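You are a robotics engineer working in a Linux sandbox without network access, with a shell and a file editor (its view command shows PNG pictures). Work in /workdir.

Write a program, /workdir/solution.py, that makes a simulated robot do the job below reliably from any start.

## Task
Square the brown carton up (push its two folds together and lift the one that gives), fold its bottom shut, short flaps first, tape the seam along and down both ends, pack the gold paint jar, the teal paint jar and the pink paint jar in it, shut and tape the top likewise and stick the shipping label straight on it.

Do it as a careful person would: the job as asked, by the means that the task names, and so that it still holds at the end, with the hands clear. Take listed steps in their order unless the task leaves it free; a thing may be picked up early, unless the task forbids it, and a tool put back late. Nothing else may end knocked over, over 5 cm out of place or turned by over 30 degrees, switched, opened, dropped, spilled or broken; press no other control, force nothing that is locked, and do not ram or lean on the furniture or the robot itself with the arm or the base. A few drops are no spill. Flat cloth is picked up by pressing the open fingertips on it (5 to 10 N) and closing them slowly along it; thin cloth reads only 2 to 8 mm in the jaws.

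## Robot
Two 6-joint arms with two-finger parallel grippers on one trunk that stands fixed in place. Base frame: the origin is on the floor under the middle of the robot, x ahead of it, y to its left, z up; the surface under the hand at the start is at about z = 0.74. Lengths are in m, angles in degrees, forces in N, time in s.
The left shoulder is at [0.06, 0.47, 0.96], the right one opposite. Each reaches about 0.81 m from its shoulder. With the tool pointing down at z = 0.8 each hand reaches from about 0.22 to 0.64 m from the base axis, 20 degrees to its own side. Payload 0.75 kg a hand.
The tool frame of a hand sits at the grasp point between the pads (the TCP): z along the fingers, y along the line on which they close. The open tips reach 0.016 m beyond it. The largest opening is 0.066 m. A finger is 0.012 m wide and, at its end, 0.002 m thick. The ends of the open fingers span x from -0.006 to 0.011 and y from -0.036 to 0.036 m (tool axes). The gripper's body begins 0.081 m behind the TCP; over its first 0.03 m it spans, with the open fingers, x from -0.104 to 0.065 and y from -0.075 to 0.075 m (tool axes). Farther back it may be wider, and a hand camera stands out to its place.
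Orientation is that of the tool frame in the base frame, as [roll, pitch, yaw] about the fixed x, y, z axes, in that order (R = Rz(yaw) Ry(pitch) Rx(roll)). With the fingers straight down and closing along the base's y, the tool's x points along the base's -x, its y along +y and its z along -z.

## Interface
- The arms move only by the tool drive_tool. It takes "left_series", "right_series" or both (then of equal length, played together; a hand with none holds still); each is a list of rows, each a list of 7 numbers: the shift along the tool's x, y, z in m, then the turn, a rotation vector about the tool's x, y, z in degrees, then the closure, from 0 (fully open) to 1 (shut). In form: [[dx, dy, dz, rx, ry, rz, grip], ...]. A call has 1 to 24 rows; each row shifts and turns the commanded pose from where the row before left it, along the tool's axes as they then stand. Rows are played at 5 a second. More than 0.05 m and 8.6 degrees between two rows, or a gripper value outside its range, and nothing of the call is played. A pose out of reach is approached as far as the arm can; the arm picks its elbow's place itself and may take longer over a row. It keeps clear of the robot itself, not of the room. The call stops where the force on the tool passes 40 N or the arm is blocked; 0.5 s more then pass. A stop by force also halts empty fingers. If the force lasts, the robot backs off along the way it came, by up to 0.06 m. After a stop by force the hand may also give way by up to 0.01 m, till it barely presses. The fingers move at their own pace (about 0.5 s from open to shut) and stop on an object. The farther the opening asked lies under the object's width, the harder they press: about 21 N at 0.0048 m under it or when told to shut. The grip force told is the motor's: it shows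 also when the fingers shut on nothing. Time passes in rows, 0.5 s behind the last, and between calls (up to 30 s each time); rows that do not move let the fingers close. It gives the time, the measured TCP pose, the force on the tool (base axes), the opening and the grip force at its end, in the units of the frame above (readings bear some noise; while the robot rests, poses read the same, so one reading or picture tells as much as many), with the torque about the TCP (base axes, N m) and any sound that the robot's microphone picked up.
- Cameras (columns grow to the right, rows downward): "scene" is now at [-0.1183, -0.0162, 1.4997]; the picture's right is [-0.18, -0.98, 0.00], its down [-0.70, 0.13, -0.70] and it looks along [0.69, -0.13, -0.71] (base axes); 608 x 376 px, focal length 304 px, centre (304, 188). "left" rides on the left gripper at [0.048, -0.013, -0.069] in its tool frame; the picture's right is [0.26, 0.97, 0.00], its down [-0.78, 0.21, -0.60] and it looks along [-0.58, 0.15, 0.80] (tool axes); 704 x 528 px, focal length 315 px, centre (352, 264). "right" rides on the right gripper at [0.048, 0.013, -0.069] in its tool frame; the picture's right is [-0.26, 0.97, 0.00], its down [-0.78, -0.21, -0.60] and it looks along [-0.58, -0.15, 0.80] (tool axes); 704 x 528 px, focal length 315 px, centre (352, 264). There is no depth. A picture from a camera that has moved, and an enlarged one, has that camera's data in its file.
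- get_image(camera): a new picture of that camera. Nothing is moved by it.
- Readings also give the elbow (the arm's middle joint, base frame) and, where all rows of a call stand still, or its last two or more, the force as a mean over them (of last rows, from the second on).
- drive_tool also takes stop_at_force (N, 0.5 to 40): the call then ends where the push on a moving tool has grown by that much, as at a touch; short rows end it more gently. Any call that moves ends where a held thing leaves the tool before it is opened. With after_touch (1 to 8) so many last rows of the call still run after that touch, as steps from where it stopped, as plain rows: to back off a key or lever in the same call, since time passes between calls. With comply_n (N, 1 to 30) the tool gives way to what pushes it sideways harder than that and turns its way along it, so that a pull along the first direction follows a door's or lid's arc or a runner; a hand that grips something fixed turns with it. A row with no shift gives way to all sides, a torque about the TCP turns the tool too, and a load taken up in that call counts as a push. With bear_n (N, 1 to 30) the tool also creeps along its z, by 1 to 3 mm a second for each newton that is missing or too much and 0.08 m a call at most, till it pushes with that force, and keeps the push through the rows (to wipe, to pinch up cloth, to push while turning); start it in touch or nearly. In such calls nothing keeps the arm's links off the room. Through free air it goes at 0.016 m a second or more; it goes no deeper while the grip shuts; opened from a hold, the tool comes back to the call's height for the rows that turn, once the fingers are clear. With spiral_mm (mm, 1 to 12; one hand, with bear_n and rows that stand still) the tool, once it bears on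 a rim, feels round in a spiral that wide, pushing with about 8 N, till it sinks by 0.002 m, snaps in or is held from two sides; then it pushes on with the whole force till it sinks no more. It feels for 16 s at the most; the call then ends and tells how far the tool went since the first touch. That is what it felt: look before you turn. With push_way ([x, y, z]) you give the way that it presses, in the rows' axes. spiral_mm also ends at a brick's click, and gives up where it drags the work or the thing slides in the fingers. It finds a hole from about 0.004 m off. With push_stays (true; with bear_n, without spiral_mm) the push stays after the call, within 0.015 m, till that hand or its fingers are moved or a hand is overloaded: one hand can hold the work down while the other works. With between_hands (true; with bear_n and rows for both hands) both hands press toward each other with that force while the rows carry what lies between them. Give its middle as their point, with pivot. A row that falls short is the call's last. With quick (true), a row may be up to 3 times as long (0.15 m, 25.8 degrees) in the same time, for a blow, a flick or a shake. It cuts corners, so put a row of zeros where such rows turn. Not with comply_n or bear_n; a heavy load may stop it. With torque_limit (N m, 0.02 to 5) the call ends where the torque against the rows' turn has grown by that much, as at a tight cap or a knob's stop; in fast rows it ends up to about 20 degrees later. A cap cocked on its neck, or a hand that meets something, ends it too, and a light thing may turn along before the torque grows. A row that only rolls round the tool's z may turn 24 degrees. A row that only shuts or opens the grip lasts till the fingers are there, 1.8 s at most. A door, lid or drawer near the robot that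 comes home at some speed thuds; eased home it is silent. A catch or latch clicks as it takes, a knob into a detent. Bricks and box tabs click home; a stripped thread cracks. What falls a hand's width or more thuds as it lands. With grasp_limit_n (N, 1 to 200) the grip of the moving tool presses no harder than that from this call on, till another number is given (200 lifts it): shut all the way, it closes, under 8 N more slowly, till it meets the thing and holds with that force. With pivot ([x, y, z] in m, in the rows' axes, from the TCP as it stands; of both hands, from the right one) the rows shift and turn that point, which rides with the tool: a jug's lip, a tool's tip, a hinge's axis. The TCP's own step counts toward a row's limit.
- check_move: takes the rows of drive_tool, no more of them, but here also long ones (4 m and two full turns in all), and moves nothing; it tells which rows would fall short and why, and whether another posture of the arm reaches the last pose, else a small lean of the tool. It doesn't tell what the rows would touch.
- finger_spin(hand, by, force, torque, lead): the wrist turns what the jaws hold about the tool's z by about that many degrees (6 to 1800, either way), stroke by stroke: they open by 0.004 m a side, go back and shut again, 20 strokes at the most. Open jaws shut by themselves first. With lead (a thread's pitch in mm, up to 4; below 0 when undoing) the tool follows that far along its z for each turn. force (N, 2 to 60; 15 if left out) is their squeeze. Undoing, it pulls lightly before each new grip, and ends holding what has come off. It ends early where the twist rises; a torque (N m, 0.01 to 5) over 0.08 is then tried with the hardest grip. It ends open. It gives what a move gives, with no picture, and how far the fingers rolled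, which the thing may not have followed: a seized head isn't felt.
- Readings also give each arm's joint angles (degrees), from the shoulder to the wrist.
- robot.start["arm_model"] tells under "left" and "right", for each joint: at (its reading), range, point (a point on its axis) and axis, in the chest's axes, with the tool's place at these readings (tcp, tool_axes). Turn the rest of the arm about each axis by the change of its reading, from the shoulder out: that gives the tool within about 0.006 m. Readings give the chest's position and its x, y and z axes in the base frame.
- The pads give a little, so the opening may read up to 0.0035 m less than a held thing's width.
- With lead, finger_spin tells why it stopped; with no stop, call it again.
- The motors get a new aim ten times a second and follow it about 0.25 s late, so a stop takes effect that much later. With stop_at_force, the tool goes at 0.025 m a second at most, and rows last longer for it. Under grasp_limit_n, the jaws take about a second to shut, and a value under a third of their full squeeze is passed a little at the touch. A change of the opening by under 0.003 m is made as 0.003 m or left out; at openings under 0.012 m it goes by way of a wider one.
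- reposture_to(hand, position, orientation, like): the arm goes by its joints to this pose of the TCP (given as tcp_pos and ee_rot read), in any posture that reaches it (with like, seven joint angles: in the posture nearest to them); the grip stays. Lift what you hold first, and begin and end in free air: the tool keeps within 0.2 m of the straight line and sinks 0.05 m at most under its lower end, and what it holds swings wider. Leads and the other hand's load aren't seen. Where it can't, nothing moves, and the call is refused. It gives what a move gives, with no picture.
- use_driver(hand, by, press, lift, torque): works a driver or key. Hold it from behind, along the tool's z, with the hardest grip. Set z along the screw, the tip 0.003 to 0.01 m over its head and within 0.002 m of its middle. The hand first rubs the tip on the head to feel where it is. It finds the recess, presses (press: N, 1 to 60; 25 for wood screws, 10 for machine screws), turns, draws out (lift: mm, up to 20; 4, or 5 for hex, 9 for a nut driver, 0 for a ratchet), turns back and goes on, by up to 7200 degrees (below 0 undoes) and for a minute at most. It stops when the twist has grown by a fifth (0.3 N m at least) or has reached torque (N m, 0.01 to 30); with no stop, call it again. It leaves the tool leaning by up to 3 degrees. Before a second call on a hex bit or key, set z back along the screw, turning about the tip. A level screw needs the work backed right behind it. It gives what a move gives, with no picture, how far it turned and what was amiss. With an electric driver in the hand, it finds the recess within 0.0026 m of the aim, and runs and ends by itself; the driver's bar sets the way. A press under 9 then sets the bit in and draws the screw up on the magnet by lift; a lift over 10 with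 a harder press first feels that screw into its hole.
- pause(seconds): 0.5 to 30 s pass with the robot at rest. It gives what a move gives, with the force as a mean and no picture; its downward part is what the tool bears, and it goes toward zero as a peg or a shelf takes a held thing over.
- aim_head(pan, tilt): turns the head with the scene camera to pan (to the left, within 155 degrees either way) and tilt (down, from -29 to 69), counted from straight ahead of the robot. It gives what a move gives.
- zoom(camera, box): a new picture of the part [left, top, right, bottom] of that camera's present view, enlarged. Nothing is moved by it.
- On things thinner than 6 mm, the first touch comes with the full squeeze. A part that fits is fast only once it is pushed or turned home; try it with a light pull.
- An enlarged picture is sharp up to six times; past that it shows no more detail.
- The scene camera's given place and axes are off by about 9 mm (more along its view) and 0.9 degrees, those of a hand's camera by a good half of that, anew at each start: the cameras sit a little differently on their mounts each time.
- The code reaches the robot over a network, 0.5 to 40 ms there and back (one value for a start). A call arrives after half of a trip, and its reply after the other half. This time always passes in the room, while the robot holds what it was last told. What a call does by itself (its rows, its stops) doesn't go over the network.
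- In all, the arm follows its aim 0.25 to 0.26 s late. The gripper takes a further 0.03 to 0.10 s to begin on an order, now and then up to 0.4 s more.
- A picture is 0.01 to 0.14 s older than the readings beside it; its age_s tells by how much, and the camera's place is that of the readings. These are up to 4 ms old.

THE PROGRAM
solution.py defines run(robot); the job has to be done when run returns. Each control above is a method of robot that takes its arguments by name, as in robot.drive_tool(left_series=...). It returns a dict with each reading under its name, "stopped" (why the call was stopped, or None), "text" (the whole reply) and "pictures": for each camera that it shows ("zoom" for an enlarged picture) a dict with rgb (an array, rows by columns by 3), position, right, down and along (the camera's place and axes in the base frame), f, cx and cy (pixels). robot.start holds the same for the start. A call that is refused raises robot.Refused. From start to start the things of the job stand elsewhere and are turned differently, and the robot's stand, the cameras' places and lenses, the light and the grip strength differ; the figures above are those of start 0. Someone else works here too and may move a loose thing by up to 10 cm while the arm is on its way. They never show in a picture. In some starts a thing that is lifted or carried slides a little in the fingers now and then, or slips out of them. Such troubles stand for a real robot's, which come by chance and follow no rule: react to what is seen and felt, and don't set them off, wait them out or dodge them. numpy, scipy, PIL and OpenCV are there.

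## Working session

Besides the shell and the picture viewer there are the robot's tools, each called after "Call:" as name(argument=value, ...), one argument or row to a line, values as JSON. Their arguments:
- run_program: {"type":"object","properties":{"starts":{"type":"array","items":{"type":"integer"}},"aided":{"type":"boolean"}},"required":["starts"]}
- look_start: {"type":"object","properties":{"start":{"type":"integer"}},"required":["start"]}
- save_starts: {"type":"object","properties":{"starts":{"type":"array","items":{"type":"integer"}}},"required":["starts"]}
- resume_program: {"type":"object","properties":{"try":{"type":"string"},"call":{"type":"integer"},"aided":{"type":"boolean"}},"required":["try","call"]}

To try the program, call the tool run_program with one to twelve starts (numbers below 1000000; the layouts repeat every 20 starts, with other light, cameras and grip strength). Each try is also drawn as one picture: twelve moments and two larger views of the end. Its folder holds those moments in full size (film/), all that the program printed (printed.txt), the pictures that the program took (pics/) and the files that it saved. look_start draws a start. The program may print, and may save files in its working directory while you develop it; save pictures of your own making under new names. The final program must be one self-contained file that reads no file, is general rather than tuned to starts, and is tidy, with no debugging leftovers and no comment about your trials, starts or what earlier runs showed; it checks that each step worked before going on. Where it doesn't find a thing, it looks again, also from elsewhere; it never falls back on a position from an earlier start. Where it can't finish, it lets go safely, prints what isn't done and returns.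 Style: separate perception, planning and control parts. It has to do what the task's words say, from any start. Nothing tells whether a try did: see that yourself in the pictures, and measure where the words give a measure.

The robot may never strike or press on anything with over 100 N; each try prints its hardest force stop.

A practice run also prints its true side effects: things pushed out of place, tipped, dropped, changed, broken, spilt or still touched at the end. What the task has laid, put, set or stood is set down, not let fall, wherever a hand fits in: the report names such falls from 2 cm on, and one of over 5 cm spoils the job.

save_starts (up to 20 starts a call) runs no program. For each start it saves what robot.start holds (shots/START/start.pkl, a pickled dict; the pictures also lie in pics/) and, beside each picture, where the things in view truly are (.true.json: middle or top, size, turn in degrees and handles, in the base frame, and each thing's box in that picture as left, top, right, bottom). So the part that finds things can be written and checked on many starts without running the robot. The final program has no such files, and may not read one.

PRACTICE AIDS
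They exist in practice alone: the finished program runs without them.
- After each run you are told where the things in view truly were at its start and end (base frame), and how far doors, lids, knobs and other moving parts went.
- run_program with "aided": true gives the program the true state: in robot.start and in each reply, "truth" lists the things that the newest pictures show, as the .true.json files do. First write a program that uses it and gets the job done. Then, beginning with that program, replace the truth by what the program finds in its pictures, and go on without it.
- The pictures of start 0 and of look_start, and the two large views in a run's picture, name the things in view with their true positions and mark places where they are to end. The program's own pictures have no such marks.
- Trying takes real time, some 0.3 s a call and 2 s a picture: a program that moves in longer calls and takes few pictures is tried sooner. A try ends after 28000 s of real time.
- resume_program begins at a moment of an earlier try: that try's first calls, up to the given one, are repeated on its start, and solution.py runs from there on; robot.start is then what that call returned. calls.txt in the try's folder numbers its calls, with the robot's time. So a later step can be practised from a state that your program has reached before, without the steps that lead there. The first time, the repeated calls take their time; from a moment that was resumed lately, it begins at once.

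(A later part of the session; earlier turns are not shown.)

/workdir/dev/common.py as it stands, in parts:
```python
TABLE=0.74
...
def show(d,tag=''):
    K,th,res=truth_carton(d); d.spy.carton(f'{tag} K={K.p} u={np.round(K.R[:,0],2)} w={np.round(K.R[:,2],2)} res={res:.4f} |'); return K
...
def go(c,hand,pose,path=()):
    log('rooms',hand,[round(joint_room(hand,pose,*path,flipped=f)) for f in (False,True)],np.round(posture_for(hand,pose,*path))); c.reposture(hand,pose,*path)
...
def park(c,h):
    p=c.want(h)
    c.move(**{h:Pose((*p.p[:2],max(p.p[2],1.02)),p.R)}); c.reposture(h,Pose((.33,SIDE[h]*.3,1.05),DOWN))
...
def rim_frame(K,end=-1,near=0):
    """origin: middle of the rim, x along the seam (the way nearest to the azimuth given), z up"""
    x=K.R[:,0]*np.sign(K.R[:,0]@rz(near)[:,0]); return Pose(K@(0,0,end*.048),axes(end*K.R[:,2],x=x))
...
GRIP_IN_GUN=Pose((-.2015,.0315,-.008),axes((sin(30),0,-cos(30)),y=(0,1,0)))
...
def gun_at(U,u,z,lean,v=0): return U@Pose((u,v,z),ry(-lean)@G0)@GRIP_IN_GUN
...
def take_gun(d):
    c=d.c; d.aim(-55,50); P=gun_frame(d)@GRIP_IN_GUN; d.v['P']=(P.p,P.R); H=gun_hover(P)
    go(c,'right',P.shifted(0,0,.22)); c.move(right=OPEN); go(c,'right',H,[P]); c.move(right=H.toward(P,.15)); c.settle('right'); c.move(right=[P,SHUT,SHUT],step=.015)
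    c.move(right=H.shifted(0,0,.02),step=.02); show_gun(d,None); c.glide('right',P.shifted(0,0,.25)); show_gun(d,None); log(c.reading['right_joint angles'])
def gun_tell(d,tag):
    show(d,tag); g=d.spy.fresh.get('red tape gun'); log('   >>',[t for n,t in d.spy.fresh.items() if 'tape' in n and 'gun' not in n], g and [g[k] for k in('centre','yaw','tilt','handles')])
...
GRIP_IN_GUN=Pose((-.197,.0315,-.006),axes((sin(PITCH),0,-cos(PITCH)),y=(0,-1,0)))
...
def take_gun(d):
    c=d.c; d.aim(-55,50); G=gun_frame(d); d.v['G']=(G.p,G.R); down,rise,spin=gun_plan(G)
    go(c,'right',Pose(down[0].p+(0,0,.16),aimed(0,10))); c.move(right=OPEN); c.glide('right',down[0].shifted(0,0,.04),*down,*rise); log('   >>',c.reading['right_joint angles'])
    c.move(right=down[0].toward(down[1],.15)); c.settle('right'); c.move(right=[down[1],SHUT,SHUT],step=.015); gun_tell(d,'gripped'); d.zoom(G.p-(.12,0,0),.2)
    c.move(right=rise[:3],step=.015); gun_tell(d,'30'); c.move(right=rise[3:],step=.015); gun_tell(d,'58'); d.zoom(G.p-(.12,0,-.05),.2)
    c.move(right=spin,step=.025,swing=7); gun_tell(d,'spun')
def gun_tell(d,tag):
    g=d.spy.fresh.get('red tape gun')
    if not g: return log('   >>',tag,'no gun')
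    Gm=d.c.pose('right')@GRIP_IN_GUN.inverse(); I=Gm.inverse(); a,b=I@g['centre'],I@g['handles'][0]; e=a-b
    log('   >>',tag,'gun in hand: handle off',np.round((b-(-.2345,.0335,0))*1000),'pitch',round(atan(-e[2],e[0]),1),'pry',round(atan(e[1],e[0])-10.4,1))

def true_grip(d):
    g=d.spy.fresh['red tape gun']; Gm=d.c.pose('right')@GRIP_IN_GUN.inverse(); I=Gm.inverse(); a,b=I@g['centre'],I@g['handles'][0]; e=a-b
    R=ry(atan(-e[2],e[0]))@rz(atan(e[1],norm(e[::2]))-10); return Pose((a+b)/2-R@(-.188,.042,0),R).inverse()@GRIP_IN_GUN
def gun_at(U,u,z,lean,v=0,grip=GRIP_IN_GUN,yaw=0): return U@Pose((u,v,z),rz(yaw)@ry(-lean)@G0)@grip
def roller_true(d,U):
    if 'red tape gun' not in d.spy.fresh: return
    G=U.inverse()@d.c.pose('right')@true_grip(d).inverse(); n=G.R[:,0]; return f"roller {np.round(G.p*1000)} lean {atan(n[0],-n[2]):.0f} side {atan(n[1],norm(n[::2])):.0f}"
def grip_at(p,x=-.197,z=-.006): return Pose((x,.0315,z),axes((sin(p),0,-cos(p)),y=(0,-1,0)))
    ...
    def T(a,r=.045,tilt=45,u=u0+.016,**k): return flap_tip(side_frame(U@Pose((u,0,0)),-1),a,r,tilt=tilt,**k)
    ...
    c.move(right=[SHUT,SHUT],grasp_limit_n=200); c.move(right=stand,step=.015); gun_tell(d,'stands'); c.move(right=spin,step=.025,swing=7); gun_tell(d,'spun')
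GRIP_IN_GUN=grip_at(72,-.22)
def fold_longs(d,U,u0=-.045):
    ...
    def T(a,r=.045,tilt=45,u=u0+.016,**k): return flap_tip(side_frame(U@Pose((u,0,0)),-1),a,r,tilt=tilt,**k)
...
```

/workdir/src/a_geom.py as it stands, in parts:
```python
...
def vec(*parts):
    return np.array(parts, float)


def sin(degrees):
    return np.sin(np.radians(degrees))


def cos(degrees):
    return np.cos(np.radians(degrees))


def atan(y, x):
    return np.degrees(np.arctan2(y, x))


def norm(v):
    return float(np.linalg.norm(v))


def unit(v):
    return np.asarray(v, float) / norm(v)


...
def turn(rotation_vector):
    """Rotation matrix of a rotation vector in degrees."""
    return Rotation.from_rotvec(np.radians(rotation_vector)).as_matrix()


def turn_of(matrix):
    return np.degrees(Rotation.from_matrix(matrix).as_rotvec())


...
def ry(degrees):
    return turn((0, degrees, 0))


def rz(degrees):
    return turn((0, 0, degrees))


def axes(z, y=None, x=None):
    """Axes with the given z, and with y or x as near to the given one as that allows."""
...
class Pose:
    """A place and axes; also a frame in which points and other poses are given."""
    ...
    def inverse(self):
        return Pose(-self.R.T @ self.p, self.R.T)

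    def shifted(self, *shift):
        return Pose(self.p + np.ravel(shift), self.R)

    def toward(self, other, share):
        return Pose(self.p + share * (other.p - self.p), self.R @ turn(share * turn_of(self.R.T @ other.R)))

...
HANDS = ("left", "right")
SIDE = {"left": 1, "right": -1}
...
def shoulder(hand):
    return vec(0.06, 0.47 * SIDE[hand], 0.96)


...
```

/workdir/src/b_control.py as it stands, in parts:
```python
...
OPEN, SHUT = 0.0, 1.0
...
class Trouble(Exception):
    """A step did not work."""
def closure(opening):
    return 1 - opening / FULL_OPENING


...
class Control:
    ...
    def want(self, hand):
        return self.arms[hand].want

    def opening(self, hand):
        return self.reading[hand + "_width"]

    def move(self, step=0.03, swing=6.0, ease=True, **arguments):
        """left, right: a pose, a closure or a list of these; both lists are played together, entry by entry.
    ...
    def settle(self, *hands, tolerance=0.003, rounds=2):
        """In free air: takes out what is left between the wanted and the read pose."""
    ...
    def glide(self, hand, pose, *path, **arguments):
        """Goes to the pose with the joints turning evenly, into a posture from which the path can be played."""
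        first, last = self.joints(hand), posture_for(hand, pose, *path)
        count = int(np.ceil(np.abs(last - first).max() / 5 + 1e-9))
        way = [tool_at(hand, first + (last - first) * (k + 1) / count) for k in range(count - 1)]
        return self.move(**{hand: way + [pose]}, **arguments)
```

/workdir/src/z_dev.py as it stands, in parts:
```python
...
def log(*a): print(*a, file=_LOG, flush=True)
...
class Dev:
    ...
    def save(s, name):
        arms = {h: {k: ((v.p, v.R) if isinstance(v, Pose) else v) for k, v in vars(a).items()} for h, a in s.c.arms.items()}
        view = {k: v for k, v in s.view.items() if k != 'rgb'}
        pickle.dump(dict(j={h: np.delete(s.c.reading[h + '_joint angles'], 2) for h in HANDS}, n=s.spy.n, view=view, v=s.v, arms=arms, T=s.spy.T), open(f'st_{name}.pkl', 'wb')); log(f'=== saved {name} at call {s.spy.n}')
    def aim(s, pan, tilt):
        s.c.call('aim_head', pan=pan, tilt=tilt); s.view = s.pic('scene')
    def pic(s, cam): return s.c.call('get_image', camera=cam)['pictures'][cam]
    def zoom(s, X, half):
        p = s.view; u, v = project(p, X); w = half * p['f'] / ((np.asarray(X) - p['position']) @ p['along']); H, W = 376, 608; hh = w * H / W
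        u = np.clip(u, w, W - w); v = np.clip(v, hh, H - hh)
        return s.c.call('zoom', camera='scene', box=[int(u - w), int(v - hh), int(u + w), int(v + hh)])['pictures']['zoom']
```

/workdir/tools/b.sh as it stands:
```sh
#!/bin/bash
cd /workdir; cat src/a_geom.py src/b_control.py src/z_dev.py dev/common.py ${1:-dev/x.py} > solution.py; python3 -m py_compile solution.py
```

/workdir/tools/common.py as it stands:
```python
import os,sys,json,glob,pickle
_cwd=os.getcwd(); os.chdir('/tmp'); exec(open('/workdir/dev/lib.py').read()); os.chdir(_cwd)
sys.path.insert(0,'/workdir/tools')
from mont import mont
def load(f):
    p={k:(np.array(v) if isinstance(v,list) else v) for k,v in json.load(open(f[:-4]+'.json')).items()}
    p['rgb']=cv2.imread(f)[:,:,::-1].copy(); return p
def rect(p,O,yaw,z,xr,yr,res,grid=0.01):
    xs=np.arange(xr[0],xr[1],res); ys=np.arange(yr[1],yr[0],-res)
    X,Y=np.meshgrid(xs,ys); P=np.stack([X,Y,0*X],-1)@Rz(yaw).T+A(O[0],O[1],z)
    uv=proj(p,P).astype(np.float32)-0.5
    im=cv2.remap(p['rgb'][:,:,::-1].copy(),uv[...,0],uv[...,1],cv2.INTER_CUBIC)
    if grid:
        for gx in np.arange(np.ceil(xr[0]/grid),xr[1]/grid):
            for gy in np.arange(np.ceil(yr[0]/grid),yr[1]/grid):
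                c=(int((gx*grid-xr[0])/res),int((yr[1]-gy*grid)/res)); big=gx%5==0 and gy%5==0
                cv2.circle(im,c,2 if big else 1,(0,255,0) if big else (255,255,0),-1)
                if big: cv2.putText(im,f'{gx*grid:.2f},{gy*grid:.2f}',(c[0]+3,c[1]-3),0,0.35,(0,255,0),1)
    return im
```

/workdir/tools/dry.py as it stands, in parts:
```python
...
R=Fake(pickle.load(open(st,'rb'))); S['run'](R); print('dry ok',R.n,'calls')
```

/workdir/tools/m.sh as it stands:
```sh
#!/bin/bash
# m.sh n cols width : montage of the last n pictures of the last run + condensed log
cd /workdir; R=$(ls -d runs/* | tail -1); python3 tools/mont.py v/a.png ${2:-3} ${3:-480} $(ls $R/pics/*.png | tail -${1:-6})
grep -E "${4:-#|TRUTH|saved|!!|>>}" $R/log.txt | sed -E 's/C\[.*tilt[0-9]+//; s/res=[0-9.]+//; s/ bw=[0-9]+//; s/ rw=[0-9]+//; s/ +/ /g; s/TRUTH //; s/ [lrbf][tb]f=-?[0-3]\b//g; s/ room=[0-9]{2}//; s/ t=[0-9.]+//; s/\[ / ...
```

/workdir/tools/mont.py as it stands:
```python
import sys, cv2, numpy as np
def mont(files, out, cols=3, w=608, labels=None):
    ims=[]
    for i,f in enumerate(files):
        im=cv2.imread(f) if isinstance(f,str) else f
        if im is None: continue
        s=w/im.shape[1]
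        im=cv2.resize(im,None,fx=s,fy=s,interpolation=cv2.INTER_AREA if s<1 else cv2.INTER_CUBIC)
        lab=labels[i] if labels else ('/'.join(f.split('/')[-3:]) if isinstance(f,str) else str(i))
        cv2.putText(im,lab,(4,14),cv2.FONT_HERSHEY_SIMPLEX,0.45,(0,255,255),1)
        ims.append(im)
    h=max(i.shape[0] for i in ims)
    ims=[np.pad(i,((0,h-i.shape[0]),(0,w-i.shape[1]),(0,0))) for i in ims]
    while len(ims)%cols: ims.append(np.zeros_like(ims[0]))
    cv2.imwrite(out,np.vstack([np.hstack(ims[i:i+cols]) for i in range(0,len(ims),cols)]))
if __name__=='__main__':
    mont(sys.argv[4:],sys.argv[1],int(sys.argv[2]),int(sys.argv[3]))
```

Call:
resume_program(
  try="051_start10",
  call=148,
  aided=true,
)

```text
start 10: the program ran to its end; ended at 407 s after 46 calls; force stops 0; side effects: order carton back bottom is still touched; order carton front bottom is still touched; order gun is still touched; picture: runs/076_start10/film.png
truly, at the start (base frame, m): brown carton middle [0.402, 0.021, 0.742], turned -88.0 degrees; gold paint jar middle [0.402, 0.213, 0.772], turned -104.0 degrees; brown carton inside top [0.36, 0.02, 0.818], turned -88.0 degrees; teal paint jar middle [0.441, 0.288, 0.772], turned -21.0 degrees; pink paint jar middle [0.544, 0.166, 0.772], turned 41.0 degrees; shipping label middle [0.601, 0.278, 0.815], turned -87.0 degrees; brown carton back bottom flap middle [0.32, -0.131, 0.751], turned to 0.0 degrees (shut 90.0, open 0.0); brown carton back wall middle [0.406, -0.129, 0.751], turned to 178.0 degrees (shut 90.0, open 0.0); brown carton front bottom flap middle [0.316, 0.019, 0.742], turned to 0.0 degrees (shut 90.0, open 0.0); brown carton left bottom flap middle [0.319, 0.054, 0.748], turned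 to 0.0 degrees (shut 90.0, open 0.0); brown carton left wall middle [0.401, 0.056, 0.748], turned to 2.0 degrees (shut 90.0, open 0.0); brown carton back top flap middle [0.492, -0.127, 0.751], turned to 0.0 degrees (shut 90.0, open 0.0); brown carton front top flap middle [0.488, 0.023, 0.742], turned to 0.0 degrees (shut 90.0, open 0.0); brown carton left top flap middle [0.484, 0.058, 0.748], turned to 0.0 degrees (shut 90.0, open 0.0); purple t-shirt middle [0.449, 0.453, 0.761], its own corners (two of the hem, then the upper outer ends) [[0.406, 0.445, 0.745], [0.392, 0.472, 0.742], [0.435, 0.408, 0.741], [0.392, 0.527, 0.741]], the middle of its top edge [0.488, 0.442, 0.746], 27% lying open; label feeder middle [0.627, 0.279, 0.777], turned -87.0 degrees
truly, at the end (base frame, m): brown carton middle [0.321, -0.217, 0.864], turned -27.0 degrees; gold paint jar middle [0.337, 0.337, 0.772], turned -93.0 degrees; brown carton inside top [0.356, -0.148, 0.906], turned -27.0 degrees; teal paint jar middle [0.502, 0.326, 0.772], turned -21.0 degrees; pink paint jar middle [0.554, 0.181, 0.772], turned 31.0 degrees; shipping label middle [0.601, 0.278, 0.815], turned -87.0 degrees; brown carton left bottom flap middle [0.292, -0.118, 0.908], turned to 90.0 degrees (shut 90.0, open 0.0); brown carton front bottom flap middle [0.339, -0.183, 0.912], turned to 90.3 degrees (shut 90.0, open 0.0); brown carton back bottom flap middle [0.379, -0.117, 0.913], turned to 88.0 degrees (shut 90.0, open 0.0); brown carton left wall middle [0.259, -0.099, 0.864], turned to 87.5 degrees (shut 90.0, open 0.0); red tape gun middle [0.513, -0.258, 1.031], turned -100.0 degrees; brown carton back wall middle [0.396, -0.083, 0.864], turned to 92.5 degrees (shut 90.0, open 0.0);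 brown carton right bottom flap middle [0.425, -0.182, 0.908], turned to 90.0 degrees (shut 90.0, open 0.0); brown carton left top flap middle [0.26, -0.1, 0.781], turned to 1.0 degrees (shut 90.0, open 0.0); brown carton right wall middle [0.459, -0.2, 0.864], turned to 87.5 degrees (shut 90.0, open 0.0); brown carton right top flap middle [0.459, -0.201, 0.782], turned to -1.1 degrees (shut 90.0, open 0.0)
truly, parts that move: brown carton back bottom flap turns from 90 (shut) to 0 (open) degrees: 0 at the start, -1.4 to 89.5 on the way, 88 at the end; brown carton back wall turns from 90 (shut) to 0 (open) degrees: 178 at the start, 92.5 to 178 on the way, 92.5 at the end; brown carton front bottom flap turns from 90 (shut) to 0 (open) degrees: 0 at the start, -5 to 90.4 on the way, 90.3 at the end; brown carton left bottom flap turns from 90 (shut) to 0 (open) degrees: 0 at the start, 0 to 96.4 on the way, 90 at the end; brown carton left wall turns from 90 (shut) to 0 (open) degrees: 2 at the start, 2 to 87.5 on the way, 87.5 at the end; brown carton back top flap turns from 90 (shut) to 0 (open) degrees: 0 at the start, -2.3 to 2.5 on the way, -2 at the end; brown carton front top flap turns from 90 (shut) to 0 (open) degrees: 0 at the start, -2 to 4 on the way, 4 at the end; brown carton left top flap turns from 90 (shut) to 0 (open) degrees: 0 at the start, 0 to 1 on the way, 1 at the end
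```

```bash
cd /workdir && tools/m.sh 9 3 480 "TRUTH|saved|!!|>>"
```

```text
 start K=[0.4001 -0.0099 0.864 ] u=[-0.02 1. -0. ] w=[0. -0. -1.] | lbf=96 lw=87 rbf=97
 right pinched w=0.0027 K=[0.4055 -0.01 0.864 ] u=[-0.02 1. -0. ] w=[0. -0. -1.] | fbf=-5 lbf=94 lw=87 rbf=95
 released K=[0.3543 -0.1439 0.864 ] u=[-0.9 0.43 -0. ] w=[0. 0. -1.] | lbf=89 lw=87 rbf=89
=== saved yawed at call 157
 flap (0, 15, 30, 45, 60) K=[0.3614 -0.142 0.864 ] u=[-0.89 0.45 -0. ] w=[0. 0. -1.] | bbf=63 fbf=51 lbf=89 lw=87 rbf=89
 flap (75, 90) K=[0.3594 -0.142 0.8649] u=[-0.89 0.45 -0.02] w=[0.02 0. -1. ] | bbf=86 fbf=83 lbf=90 lw=88 rbf=90
 pressed K=[0.3598 -0.142 0.8646] u=[-0.89 0.45 -0.01] w=[0.02 -0. -1. ] | bbf=90 fbf=90 lbf=90 lw=88 rbf=90
 left over seam K=[0.359 -0.147 0.864] u=[-0.89 0.45 0. ] w=[-0. 0. -1.] | bbf=87 fbf=90 lbf=90 lw=88 rbf=90
 RES left holds K=[0.3584 -0.1498 0.864 ] u=[-0.89 0.45 -0. ] w=[0. -0. -1.] | bbf=88 fbf=90 ftf=4 lbf=90 lw=88 rbf=90
=== saved held at call 167
 >> gripped gun in hand: handle off [-2. 9. -11.] pitch -36.5 pry -19.9
 >> 20 gun in hand: handle off [47. 7. -65.] pitch -37.9 pry -33.6
 >> pivoted gun in hand: handle off [-1. 1. -2.] pitch -16.4 pry -0.0
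 >> stands gun in hand: handle off [-0. -0. 1.] pitch -16.6 pry -0.3
 >> spun gun in hand: handle off [1. -2. 2.] pitch -14.8 pry 0.1
 >> over gun in hand: handle off [0. -4. -1.] pitch -16.6 pry 1.0
 >> behind gun in hand: handle off [0. -3. -1.] pitch -16.8 pry 1.2
=== saved gun at call 194
```

View /workdir/v/a.png

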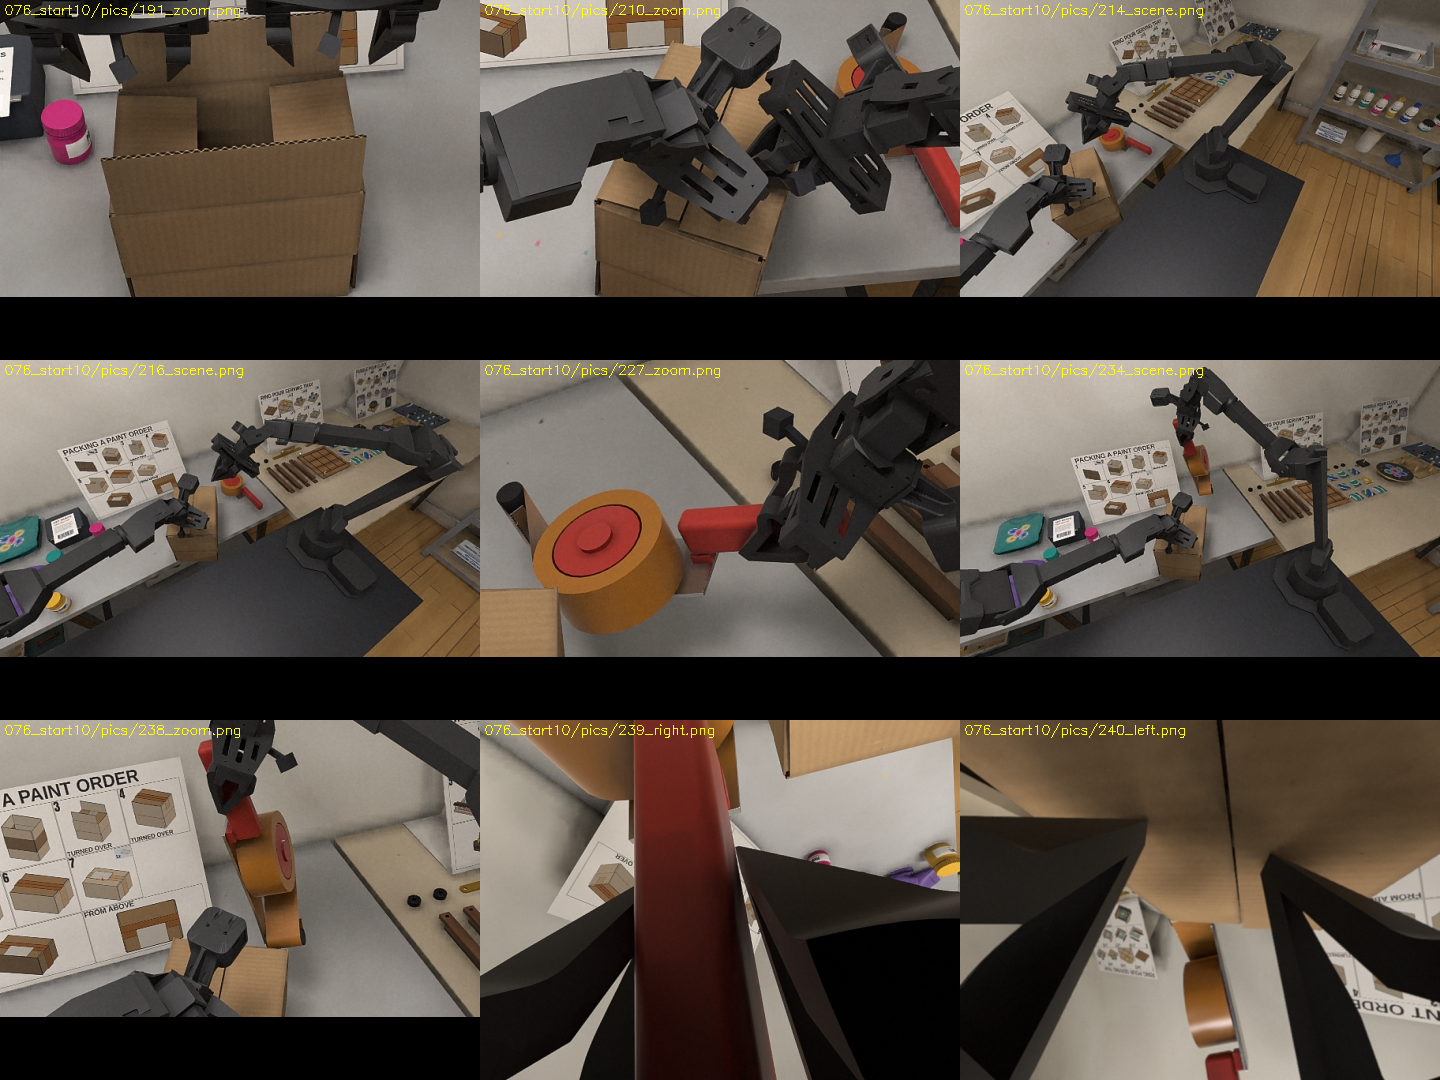

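```bash
cd /workdir && cat > dev/x.py <<'EOF'
def run(robot):
    global GRIP_IN_GUN
    d=Dev(robot,'/workdir/runs/076_start10/st_held.pkl'); c=d.c; real=robot.start['text']
    K=show(d,'start'); U=rim_frame(K,near=-45); GRIP_IN_GUN=grip_at(76,-.233)
    take_gun(d,-.233,76); G=lambda u,z,l:gun_at(U,u,z,l,grip=GRIP_IN_GUN)
    c.glide('right',G(.16,.0,5),G(.15,-.03,5)); gun_tell(d,'over'); d.aim(-20,45)
    c.move(right=G(.15,-.035,3),step=.02,swing=4); c.settle('right'); gun_tell(d,'behind'); d.zoom(U@(.15,0,.1),.3); d.save('gun')
    g=true_grip(d) if real else GRIP_IN_GUN
    def to(*pts,step=.005,z=None,**k):
        n=len(c.sounds); c.move(right=[gun_at(U,*p,grip=g) for p in pts],step=step,swing=3,**k); log('   >>',np.round(pts[-1],3),roller_true(d,U),c.opening('right'),c.sounds[n:])
        if z is not None: d.zoom(U@(z,0,.0),.12)
        return len(c.sounds)-n
    to((.135,-.038,0))
    for u in (.122,.116,.110,.104,.098,.092,.086,.08):
        if to((u,-.038,0)): break
    show(d); to((.13,-.035,0),(.13,.025,0),(.105,.03,8),step=.01); d.pic('left'); d.save('faredge')
    if not real: c.move(right=[G(*p) for p in ((.1,-.04,0),(.1,.02,5),(.04,.0,8),(-.1,.0,8),(-.13,.02,52),(-.10,-.04,60),(-.10,-.04,80),(-.13,-.04,15))])
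EOF
tools/b.sh && python3 tools/dry.py
```

```text
call 19 right room 19 far 0.001 [ 0.512 -0.221  1.152] [ 27.  31.  27.   5. 106. -35.]
call 35 right room 16 far 0.001 [ 0.449 -0.194  1.191] [ 35.  20.  37.  -0. 104. -29.]
dry ok 38 calls
```

Call:
resume_program(
  try="076_start10",
  call=167,
  aided=true,
)

```text
start 10: the program ran to its end; ended at 421 s after 35 calls; force stops 0; side effects: order carton back bottom is still touched; order carton front bottom is still touched; order gun is still touched; picture: runs/077_start10/film.png
truly, at the start (base frame, m): brown carton middle [0.402, 0.021, 0.742], turned -88.0 degrees; gold paint jar middle [0.402, 0.213, 0.772], turned -104.0 degrees; brown carton inside top [0.36, 0.02, 0.818], turned -88.0 degrees; teal paint jar middle [0.441, 0.288, 0.772], turned -21.0 degrees; pink paint jar middle [0.544, 0.166, 0.772], turned 41.0 degrees; shipping label middle [0.601, 0.278, 0.815], turned -87.0 degrees; brown carton back bottom flap middle [0.32, -0.131, 0.751], turned to 0.0 degrees (shut 90.0, open 0.0); brown carton back wall middle [0.406, -0.129, 0.751], turned to 178.0 degrees (shut 90.0, open 0.0); brown carton front bottom flap middle [0.316, 0.019, 0.742], turned to 0.0 degrees (shut 90.0, open 0.0); brown carton left bottom flap middle [0.319, 0.054, 0.748], turned to 0.0 degrees (shut 90.0, open 0.0); brown carton left wall middle [0.401, 0.056, 0.748], turned to 2.0 degrees (shut 90.0, open 0.0); brown carton back top flap middle [0.492, -0.127, 0.751], turned to 0.0 degrees (shut 90.0, open 0.0); brown carton front top flap middle [0.488, 0.023, 0.742], turned to 0.0 degrees (shut 90.0, open 0.0); brown carton left top flap middle [0.484, 0.058, 0.748], turned to 0.0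 degrees (shut 90.0, open 0.0); purple t-shirt middle [0.449, 0.453, 0.761], its own corners (two of the hem, then the upper outer ends) [[0.406, 0.445, 0.745], [0.392, 0.472, 0.742], [0.435, 0.408, 0.741], [0.392, 0.527, 0.741]], the middle of its top edge [0.488, 0.442, 0.746], 27% lying open; label feeder middle [0.627, 0.279, 0.777], turned -87.0 degrees
truly, at the end (base frame, m): brown carton middle [0.322, -0.217, 0.864], turned -26.0 degrees; gold paint jar middle [0.337, 0.337, 0.772], turned -93.0 degrees; brown carton inside top [0.356, -0.148, 0.906], turned -26.0 degrees; teal paint jar middle [0.502, 0.326, 0.772], turned -21.0 degrees; pink paint jar middle [0.554, 0.181, 0.772], turned 31.0 degrees; shipping label middle [0.601, 0.278, 0.815], turned -87.0 degrees; brown carton left bottom flap middle [0.292, -0.118, 0.908], turned to 90.0 degrees (shut 90.0, open 0.0); brown carton front bottom flap middle [0.338, -0.183, 0.912], turned to 90.3 degrees (shut 90.0, open 0.0); brown carton back bottom flap middle [0.379, -0.116, 0.913], turned to 88.1 degrees (shut 90.0, open 0.0); brown carton left wall middle [0.259, -0.099, 0.864], turned to 87.5 degrees (shut 90.0, open 0.0); red tape gun middle [0.473, -0.271, 1.018], turned 7.0 degrees; brown carton back wall middle [0.396, -0.082, 0.864], turned to 92.5 degrees (shut 90.0, open 0.0); brown carton right bottom flap middle [0.425, -0.181, 0.908], turned to 90.0 degrees (shut 90.0, open 0.0); brown carton left top flap middle [0.259, -0.1, 0.781], turned to 0.9 degrees (shut 90.0, open 0.0); brown carton right wall middle [0.459, -0.199, 0.864], turned to 87.5 degrees (shut 90.0, open 0.0)
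truly, parts that move: brown carton back bottom flap turns from 90 (shut) to 0 (open) degrees: 0 at the start, -1.4 to 89.5 on the way, 88.1 at the end; brown carton back wall turns from 90 (shut) to 0 (open) degrees: 178 at the start, 92.5 to 178 on the way, 92.5 at the end; brown carton front bottom flap turns from 90 (shut) to 0 (open) degrees: 0 at the start, -5 to 90.4 on the way, 90.3 at the end; brown carton left bottom flap turns from 90 (shut) to 0 (open) degrees: 0 at the start, 0 to 96.4 on the way, 90 at the end; brown carton left wall turns from 90 (shut) to 0 (open) degrees: 2 at the start, 2 to 87.5 on the way, 87.5 at the end; brown carton back top flap turns from 90 (shut) to 0 (open) degrees: 0 at the start, -2.3 to 2.5 on the way, -1.5 at the end; brown carton front top flap turns from 90 (shut) to 0 (open) degrees: 0 at the start, -2 to 4 on the way, 4 at the end; brown carton left top flap turns from 90 (shut) to 0 (open) degrees: 0 at the start, 0 to 1 on the way, 0.9 at the end
```

```bash
cd /workdir && tools/m.sh 4 2 560 "TRUTH|saved|!!|>>"
```

```text
 start K=[0.3584 -0.1498 0.864 ] u=[-0.89 0.45 -0. ] w=[0. -0. -1.] | bbf=88 fbf=90 ftf=4 lbf=90 lw=88 rbf=90
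 >> gripped gun in hand: handle off [-6. 3. -3.] pitch -40.6 pry -20.8
 >> 20 gun in hand: handle off [50. 2. -61.] pitch -41.4 pry -34.0
 >> pivoted gun in hand: handle off [3. 2. 8.] pitch 6.9 pry -0.8
 >> stands gun in hand: handle off [3. 1. 10.] pitch 5.7 pry -2.0
 >> spun gun in hand: handle off [14. -2. 13.] pitch 34.0 pry 4.1
 >> over gun in hand: handle off [11. -4. 11.] pitch 27.5 pry 3.0
 >> behind gun in hand: handle off [10. -4. 11.] pitch 26.3 pry 2.9
=== saved gun at call 191
 >> [0.135 -0.038 0. ] roller [126. -36. -70.] lean 4 side 2 0.022 []
 >> [0.122 -0.038 0. ] roller [125. -33. -66.] lean 6 side 2 0.0225 []
 >> [0.116 -0.038 0. ] roller [127. -30. -63.] lean 8 side 3 0.0227 []
 >> [0.11 -0.038 0. ] roller [127. -29. -63.] lean 9 side 3 0.023 []
 >> [0.104 -0.038 0. ] roller [126. -29. -62.] lean 9 side 2 0.023 []
 >> [0.098 -0.038 0. ] roller [125. -28. -61.] lean 9 side 2 0.023 []
 >> [0.092 -0.038 0. ] roller [125. -28. -59.] lean 10 side 2 0.0235 []
 >> [0.086 -0.038 0. ] roller [126. -27. -58.] lean 11 side 2 0.024 []
 >> [0.08 -0.038 0. ] roller [125. -27. -58.] lean 12 side 2 0.025 []
 K=[0.3573 -0.15 0.8644] u=[-0.89 0.45 -0.01] w=[0.01 0. -1. ] | bbf=89 fbf=90 lbf=90 lw=87 rbf=90
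 !! ['right hand out of reach, approached as far as the arm can: row 11 (row 11: joint 5 at its end (1 is at the shoulder); short by 0.008 m and 0.0 degrees)']
 >> [0.105 0.03 8. ] roller [126. -45. -40.] lean 8 side 4 0.0225 []
=== saved faredge at call 202
```

View /workdir/v/a.png

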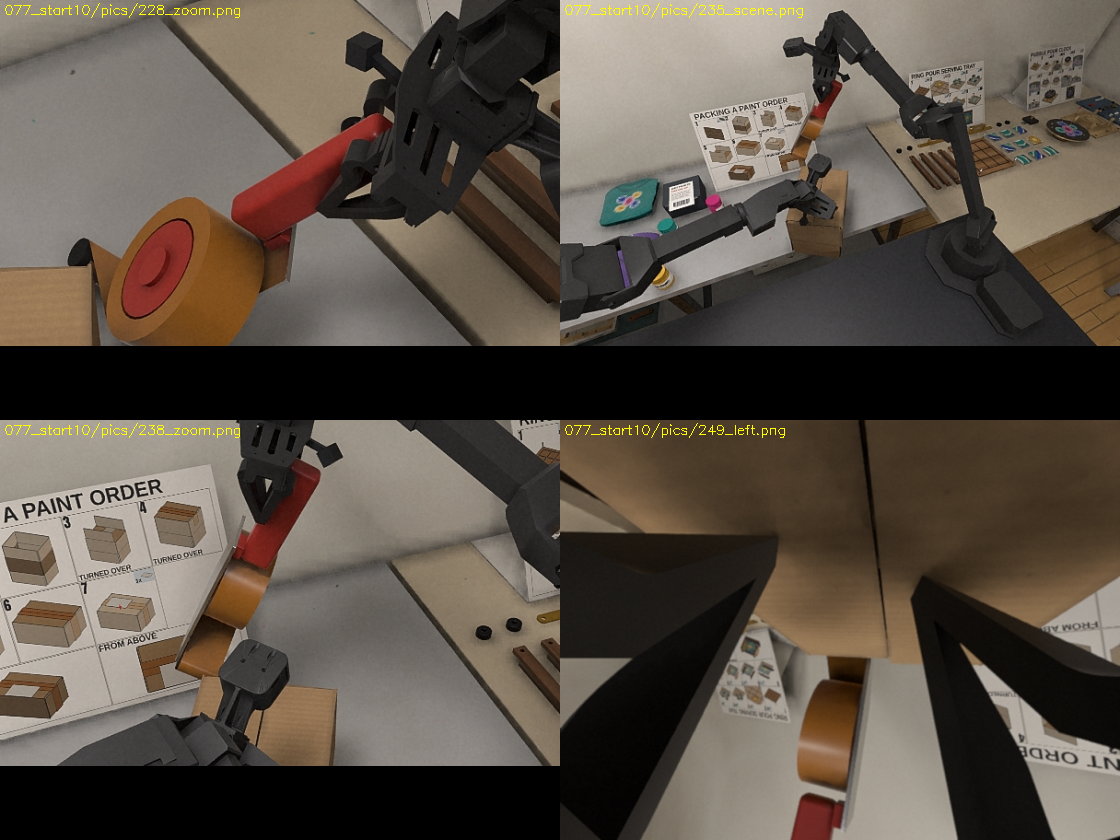

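```bash
cd /workdir && python3 - <<'EOF'
s=open('/workdir/dev/common.py').read()
s=s.replace("GRIP_IN_GUN=grip_at(72,-.22)","GRIP_IN_GUN=grip_at(49)")
open('/workdir/dev/common.py','w').write(s)
EOF
cat > dev/x.py <<'EOF'
def run(robot):
    d=Dev(robot,'/workdir/runs/070_start10/st_topend.pkl'); c=d.c; real=robot.start['text']
    K=show(d,'start'); U=rim_frame(K,near=-45); g=gun_at(U,-.095,-.004,8,grip=Pose((0,0,0))).inverse()@c.want('right')
    def tell(n,tag): log('   >>',tag,roller_true(d,U),c.opening('right'),np.round(U.R.T@c.reading['right_ft_force']),c.sounds[n:]); return len(c.sounds)-n
    def to(*pts,step=.005,z=None,**k):
        n=len(c.sounds); c.move(right=[gun_at(U,*p,grip=g) for p in pts],step=step,swing=3,**k)
        if z is not None: d.zoom(U@(z,0,.0),.12)
        return tell(n,np.round(pts[-1],3))
    c.move(right=[SHUT,SHUT],grasp_limit_n=16)
    to((-.1,.025,8),(-.12,.028,25),(-.138,.025,50),(-.135,.015,68),step=.008)
    to((-.13,.002,68))
    for u,z,l in ((-.115,.002,68),(-.105,.006,70),(-.095,.012,72),(-.085,.018,74),(-.075,.024,76),(-.065,.03,78),(-.055,.036,80)):
        if to((u,z,l)): break
    show(d); d.zoom(U@(-.15,0,0),.2)
    for dz in (.008,.016,.024,.032):
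        if 'snap' in c.sounds: break
        to((u,z-dz,l))
    to((-.13,.0,68),(-.15,.04,40),(-.16,.06,15),step=.01); show(d); to((-.1,.1,0),(.06,.12,-10),step=.02,z=-.1)
EOF
tools/b.sh && python3 tools/dry.py
```

```text
dry ok 20 calls
```

Call:
resume_program(
  try="070_start10",
  call=207,
  aided=true,
)

```text
start 10: the program ran to its end; ended at 473 s after 18 calls; force stops 0; side effects: order carton back bottom is still touched; order gun is still touched; order gun does not stay where it was left; picture: runs/078_start10/film.png
truly, at the start (base frame, m): brown carton middle [0.402, 0.021, 0.742], turned -88.0 degrees; gold paint jar middle [0.402, 0.213, 0.772], turned -104.0 degrees; brown carton inside top [0.36, 0.02, 0.818], turned -88.0 degrees; teal paint jar middle [0.441, 0.288, 0.772], turned -21.0 degrees; pink paint jar middle [0.544, 0.166, 0.772], turned 41.0 degrees; shipping label middle [0.601, 0.278, 0.815], turned -87.0 degrees; brown carton back bottom flap middle [0.32, -0.131, 0.751], turned to 0.0 degrees (shut 90.0, open 0.0); brown carton back wall middle [0.406, -0.129, 0.751], turned to 178.0 degrees (shut 90.0, open 0.0); brown carton front bottom flap middle [0.316, 0.019, 0.742], turned to 0.0 degrees (shut 90.0, open 0.0); brown carton left bottom flap middle [0.319, 0.054, 0.748], turned to 0.0 degrees (shut 90.0, open 0.0); brown carton left wall middle [0.401, 0.056, 0.748], turned to 2.0 degrees (shut 90.0, open 0.0); brown carton back top flap middle [0.492, -0.127, 0.751], turned to 0.0 degrees (shut 90.0, open 0.0); brown carton front top flap middle [0.488, 0.023, 0.742], turned to 0.0 degrees (shut 90.0, open 0.0); brown carton left top flap middle [0.484, 0.058, 0.748], turned to 0.0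 degrees (shut 90.0, open 0.0); purple t-shirt middle [0.449, 0.453, 0.761], its own corners (two of the hem, then the upper outer ends) [[0.406, 0.445, 0.745], [0.392, 0.472, 0.742], [0.435, 0.408, 0.741], [0.392, 0.527, 0.741]], the middle of its top edge [0.488, 0.442, 0.746], 27% lying open; label feeder middle [0.627, 0.279, 0.777], turned -87.0 degrees
truly, at the end (base frame, m): brown carton middle [0.334, -0.183, 0.863], turned -36.0 degrees; gold paint jar middle [0.337, 0.337, 0.772], turned -93.0 degrees; brown carton inside top [0.378, -0.121, 0.906], turned -36.0 degrees; teal paint jar middle [0.502, 0.326, 0.772], turned -21.0 degrees; pink paint jar middle [0.554, 0.181, 0.772], turned 31.0 degrees; shipping label middle [0.601, 0.278, 0.815], turned -87.0 degrees; brown carton back bottom flap middle [0.405, -0.093, 0.912], turned to 90.3 degrees (shut 90.0, open 0.0); brown carton back wall middle [0.427, -0.062, 0.864], turned to 92.2 degrees (shut 90.0, open 0.0); brown carton front bottom flap middle [0.356, -0.152, 0.912], turned to 90.2 degrees (shut 90.0, open 0.0); brown carton left bottom flap middle [0.32, -0.081, 0.908], turned to 90.0 degrees (shut 90.0, open 0.0); red tape gun middle [0.482, -0.193, 1.158], turned 142.0 degrees; brown carton left wall middle [0.29, -0.057, 0.864], turned to 87.8 degrees (shut 90.0, open 0.0); brown carton back top flap middle [0.43, -0.059, 0.778], turned to -5.1 degrees (shut 90.0, open 0.0); brown carton left top flap middle [0.29, -0.058, 0.781], turned to 0.9 degrees (shut 90.0, open 0.0); brown carton right top flap middle [0.472, -0.188, 0.781], turned to -1.0 degrees (shut 90.0, open 0.0); brown carton front top flap middle [0.337, -0.179, 0.777], turned to 7.6 degrees (shut 90.0, open 0.0)
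truly, parts that move: brown carton back bottom flap turns from 90 (shut) to 0 (open) degrees: 0 at the start, 0 to 90.3 on the way, 90.3 at the end; brown carton back wall turns from 90 (shut) to 0 (open) degrees: 178 at the start, 92.1 to 178 on the way, 92.2 at the end; brown carton front bottom flap turns from 90 (shut) to 0 (open) degrees: 0 at the start, 0 to 90.3 on the way, 90.2 at the end; brown carton left bottom flap turns from 90 (shut) to 0 (open) degrees: 0 at the start, 0 to 90 on the way, 90 at the end; brown carton left wall turns from 90 (shut) to 0 (open) degrees: 2 at the start, 2 to 87.9 on the way, 87.8 at the end; brown carton back top flap turns from 90 (shut) to 0 (open) degrees: 0 at the start, -5.4 to 0 on the way, -5.1 at the end; brown carton front top flap turns from 90 (shut) to 0 (open) degrees: 0 at the start, 0 to 8.1 on the way, 7.6 at the end; brown carton left top flap turns from 90 (shut) to 0 (open) degrees: 0 at the start, 0 to 0.9 on the way, 0.9 at the end
```

```bash
cd /workdir && tools/m.sh 2 2 600 "TRUTH|saved|!!|>>"
```

```text
 start K=[0.38 -0.1221 0.8634] u=[-0.81 0.58 0. ] w=[0. 0.01 -1. ] | bbf=90 btf=-5 fbf=90 ftf=8 lbf=90 lw=88
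 >> [-0.135 0.015 68. ] roller [-157. -0. 0.] lean 62 side -1 0.022 [13. -11. -5.] []
 >> [-0.13 0.002 68. ] roller [-152. -1. -11.] lean 63 side -2 0.022 [-8. 6. -3.] []
 >> [-0.115 0.002 68. ] roller [-137. -1. -14.] lean 63 side -2 0.022 [-13. 12. -4.] []
 >> [-0.105 0.006 70. ] roller [-128. -2. -11.] lean 64 side -2 0.022 [-14. 11. -6.] []
 >> [-0.095 0.012 72. ] roller [-125. -2. -14.] lean 63 side -2 0.0227 [-12. 12. -7.] []
 >> [-0.085 0.018 74. ] roller [-126. -15. -23.] lean 60 side -5 0.024 [-15. 10. -6.] []
 !! ['heard: rip']
 >> [-0.075 0.024 76. ] roller [-131. -25. -32.] lean 57 side -8 0.026 [-9. 6. -7.] ['rip']
 K=[0.3799 -0.1226 0.8636] u=[-0.81 0.58 0. ] w=[0. 0. -1.] | bbf=90 btf=-5 fbf=90 ftf=8 lbf=90 lw=88
 >> [-0.075 0.016 76. ] roller [-131. -26. -40.] lean 57 side -9 0.0262 [-6. 1. -0.] []
 >> [-0.075 0.008 76. ] roller [-130. -26. -46.] lean 58 side -9 0.0262 [-4. 1. -1.] []
 >> [-0.075 0. 76. ] roller [-131. -27. -56.] lean 57 side -9 0.0262 [-5. 2. -0.] []
 >> [-0.075 -0.008 76. ] roller [-131. -28. -64.] lean 57 side -9 0.0262 [-5. 1. -0.] []
 !! ['heard: snap']
 >> [-0.16 0.06 15. ] roller [-200. 7. 56.] lean 6 side 1 0.0232 [-4. 5. -4.] ['snap']
 K=[0.3807 -0.1226 0.8636] u=[-0.81 0.58 0. ] w=[0. 0. -1.] | bbf=90 btf=-5 fbf=90 ftf=8 lbf=90 lw=88
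 >> [0.06 0.12 -10. ] roller [35. 3. 126.] lean -17 side -0 0.023 [-9. -13. -18.] []
```

View /workdir/v/a.png

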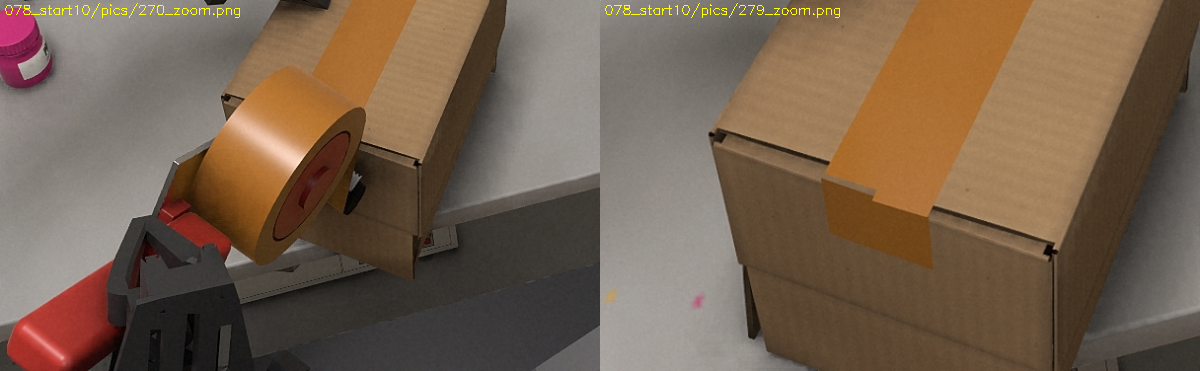

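```bash
cd /workdir
cat >> dev/common.py <<'EOF'
def gun_plan(G):
    g=grip_at(35); p=G@g.p; az=atan(*(p-shoulder('right'))[1::-1]); yaw=max(G.yaw,az+16)
    def at(a,dyaw=0,up=0,tool=None):
        R=rz(yaw+dyaw)@ry(a); foot=R@(vec(.012,.0315,-.029)-g.p)
        return Pose((*p[:2],TABLE-foot[2]+up),rz(yaw+dyaw)@ry(a-26 if tool is None else tool)@g.R)
    return [at(0,up=.065,tool=0),at(0,tool=0)],[at(a,a*.5,tool=0) for a in (10,20,30,34)],[at(50,35,.05),at(65,70,.1),at(65,100,.14),at(65,130,.14)]
def gun_back(d):
    c=d.c; G=Pose(*d.v['G']); down,rise,spin=gun_plan(G); way=spin[::-1]+[rise[-1],down[1].shifted(0,0,.07)]
    c.glide('right',way[0],*way[1:],down[1]); c.move(right=way[1:],step=.025,swing=7); d.aim(-55,50); gun_tell(d,'over place')
    c.move(right=down[1].shifted(0,0,.002),step=.008); d.zoom(G.p-(.12,0,0),.2); log('   >>',d.spy.fresh.get('red tape gun')); c.move(right=[OPEN,down[0],down[0].shifted(0,0,.1)],step=.015); log('   >>',d.spy.fresh.get('red tape gun'),G@(-.1415,.0505,0),G.yaw)
def hug_pose(h,C,a,dirn,half,gap,beta=42,centre=(0,0,0)):
    s=SIDE[h]; R=axes(-s*a*cos(beta)+dirn*sin(beta),x=-(dirn+s*a)*HUGX)
    return C@Pose(vec(*centre)+s*a*(half+gap)-R@(.011 if HUGX>0 else -.006,0,.016),R)
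HUGX=-1
def hug(d,K,K2,squeeze=.008,beta=42,centre=(0,0,0),tag='hug',opening=.066,dirn=None):
    c=d.c; a=vec(1,0,0)*np.sign(K.R[1,0]); dirn=unit(-K.R[2]-K2.R[2]) if dirn is None else dirn; dirn=unit(dirn-a*(a@dirn))
    hand=lambda h,C,gap,up=0:hug_pose(h,C,a,dirn,.1135,gap,beta,centre).shifted(0,0,up)
    corners=np.array([(0,v,w) for v in(-.08,.08) for w in(-.052,.123)])
    on=lambda P,up:Pose((*P.p[:2],TABLE+up-(corners@P.R[2]).min()),P.R)
    path=[on(K.toward(K2,t),.022) for t in np.linspace(0,1,7)]+[on(K2,.006)]
    for h in HANDS: go(c,h,hand(h,K,.04,.08),[hand(h,C,0) for C in path])
    c.move(**{h:[closure(opening),hand(h,K,.04),hand(h,K,.018)] for h in HANDS}); c.settle(*HANDS); show(d,'gap 18')
    for g in (0,-squeeze):
        c.move(**{h:hand(h,K,g) for h in HANDS},step=.005); show(d,f'{tag} gap {g}')
    d.zoom(K.p,.25)
    for i,C in enumerate(path):
        c.move(**{h:hand(h,C,-squeeze) for h in HANDS},step=.012,swing=5)
        if not c.reading['text']: continue
        K_=show(d,f'{tag} {i}'); log('   >>   off',np.round((K_.p-C.p)*1000),np.round(turn_of(K_.R@C.R.T)))
        if norm(turn_of(K_.R@C.R.T))>25: d.zoom(K.p,.25); raise Trouble('lost')
    d.zoom(K.p,.25); c.move(**{h:[hand(h,C,0),hand(h,C,.04)] for h in HANDS},step=.008); show(d,f'RES {tag} released')
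    c.move(**{h:hand(h,C,.05,.1) for h in HANDS}); return on(K2,0)
EOF
cat > dev/x.py <<'EOF'
def run(robot):
    d=Dev(robot,'/workdir/runs/070_start10/st_topend.pkl'); c=d.c; real=robot.start['text']
    K=show(d,'start'); U=rim_frame(K,near=-45); g=gun_at(U,-.095,-.004,8,grip=Pose((0,0,0))).inverse()@c.want('right')
    def tell(n,tag): log('   >>',tag,roller_true(d,U),c.opening('right'),c.sounds[n:]); return len(c.sounds)-n
    def to(*pts,step=.005,z=None,**k):
        n=len(c.sounds); c.move(right=[gun_at(U,*p,grip=g) for p in pts],step=step,swing=3,**k)
        if z is not None: d.zoom(U@(z,0,.0),.12)
        return tell(n,np.round(pts[-1],3))
    to((-.1,.025,8),(-.12,.028,25),(-.138,.025,50),(-.135,.015,68),(-.125,-.004,68),step=.008)
    for u,z,l in ((-.105,.0,70),(-.095,.006,72),(-.085,.012,74),(-.075,.018,76),(-.068,.022,77)):
        if to((u,z,l,(l-70)*.002)): break
    to((u,z-.02,l,(l-70)*.002))
    to((-.13,.0,68),(-.15,.04,40),(-.16,.06,15),step=.01); show(d); to((-.1,.1,0),(.06,.12,-10),step=.02,z=-.1)
    L=c.want('left'); c.move(left=[L.shifted(0,0,.03),L.shifted(0,.15,.1)]); gun_back(d); park(c,'right'); park(c,'left'); d.aim(-10,50); K=show(d,'taped'); d.save('taped')
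    s=np.sign(K.R[1,0]); K2=Pose((.40,-.03,.82),rz(-80-U.yaw)@turn(-90*U.R[:,0])@K.R); log(K2.R)
    hug(d,K,K2); d.save('lying')
EOF
tools/b.sh && python3 tools/dry.py; grep -E "rooms|^\[|^ \[" /tmp/dry/log.txt
```

```text
call 47 right room 5 far 0 [ 0.44  -0.205  0.95 ] [  15.   38.   73. -127. -100.  109.]
dry ok 47 calls
[[-0.1736  0.012  -0.9847]
 [ 0.9848  0.0028 -0.1736]
 [ 0.0007 -0.9999 -0.0123]]
rooms left [26, -85] [ 89.  34.  82. -65.  75.  59.]
rooms right [-1, 13] [   9.   42.   68. -121.  -92.   13.]
```

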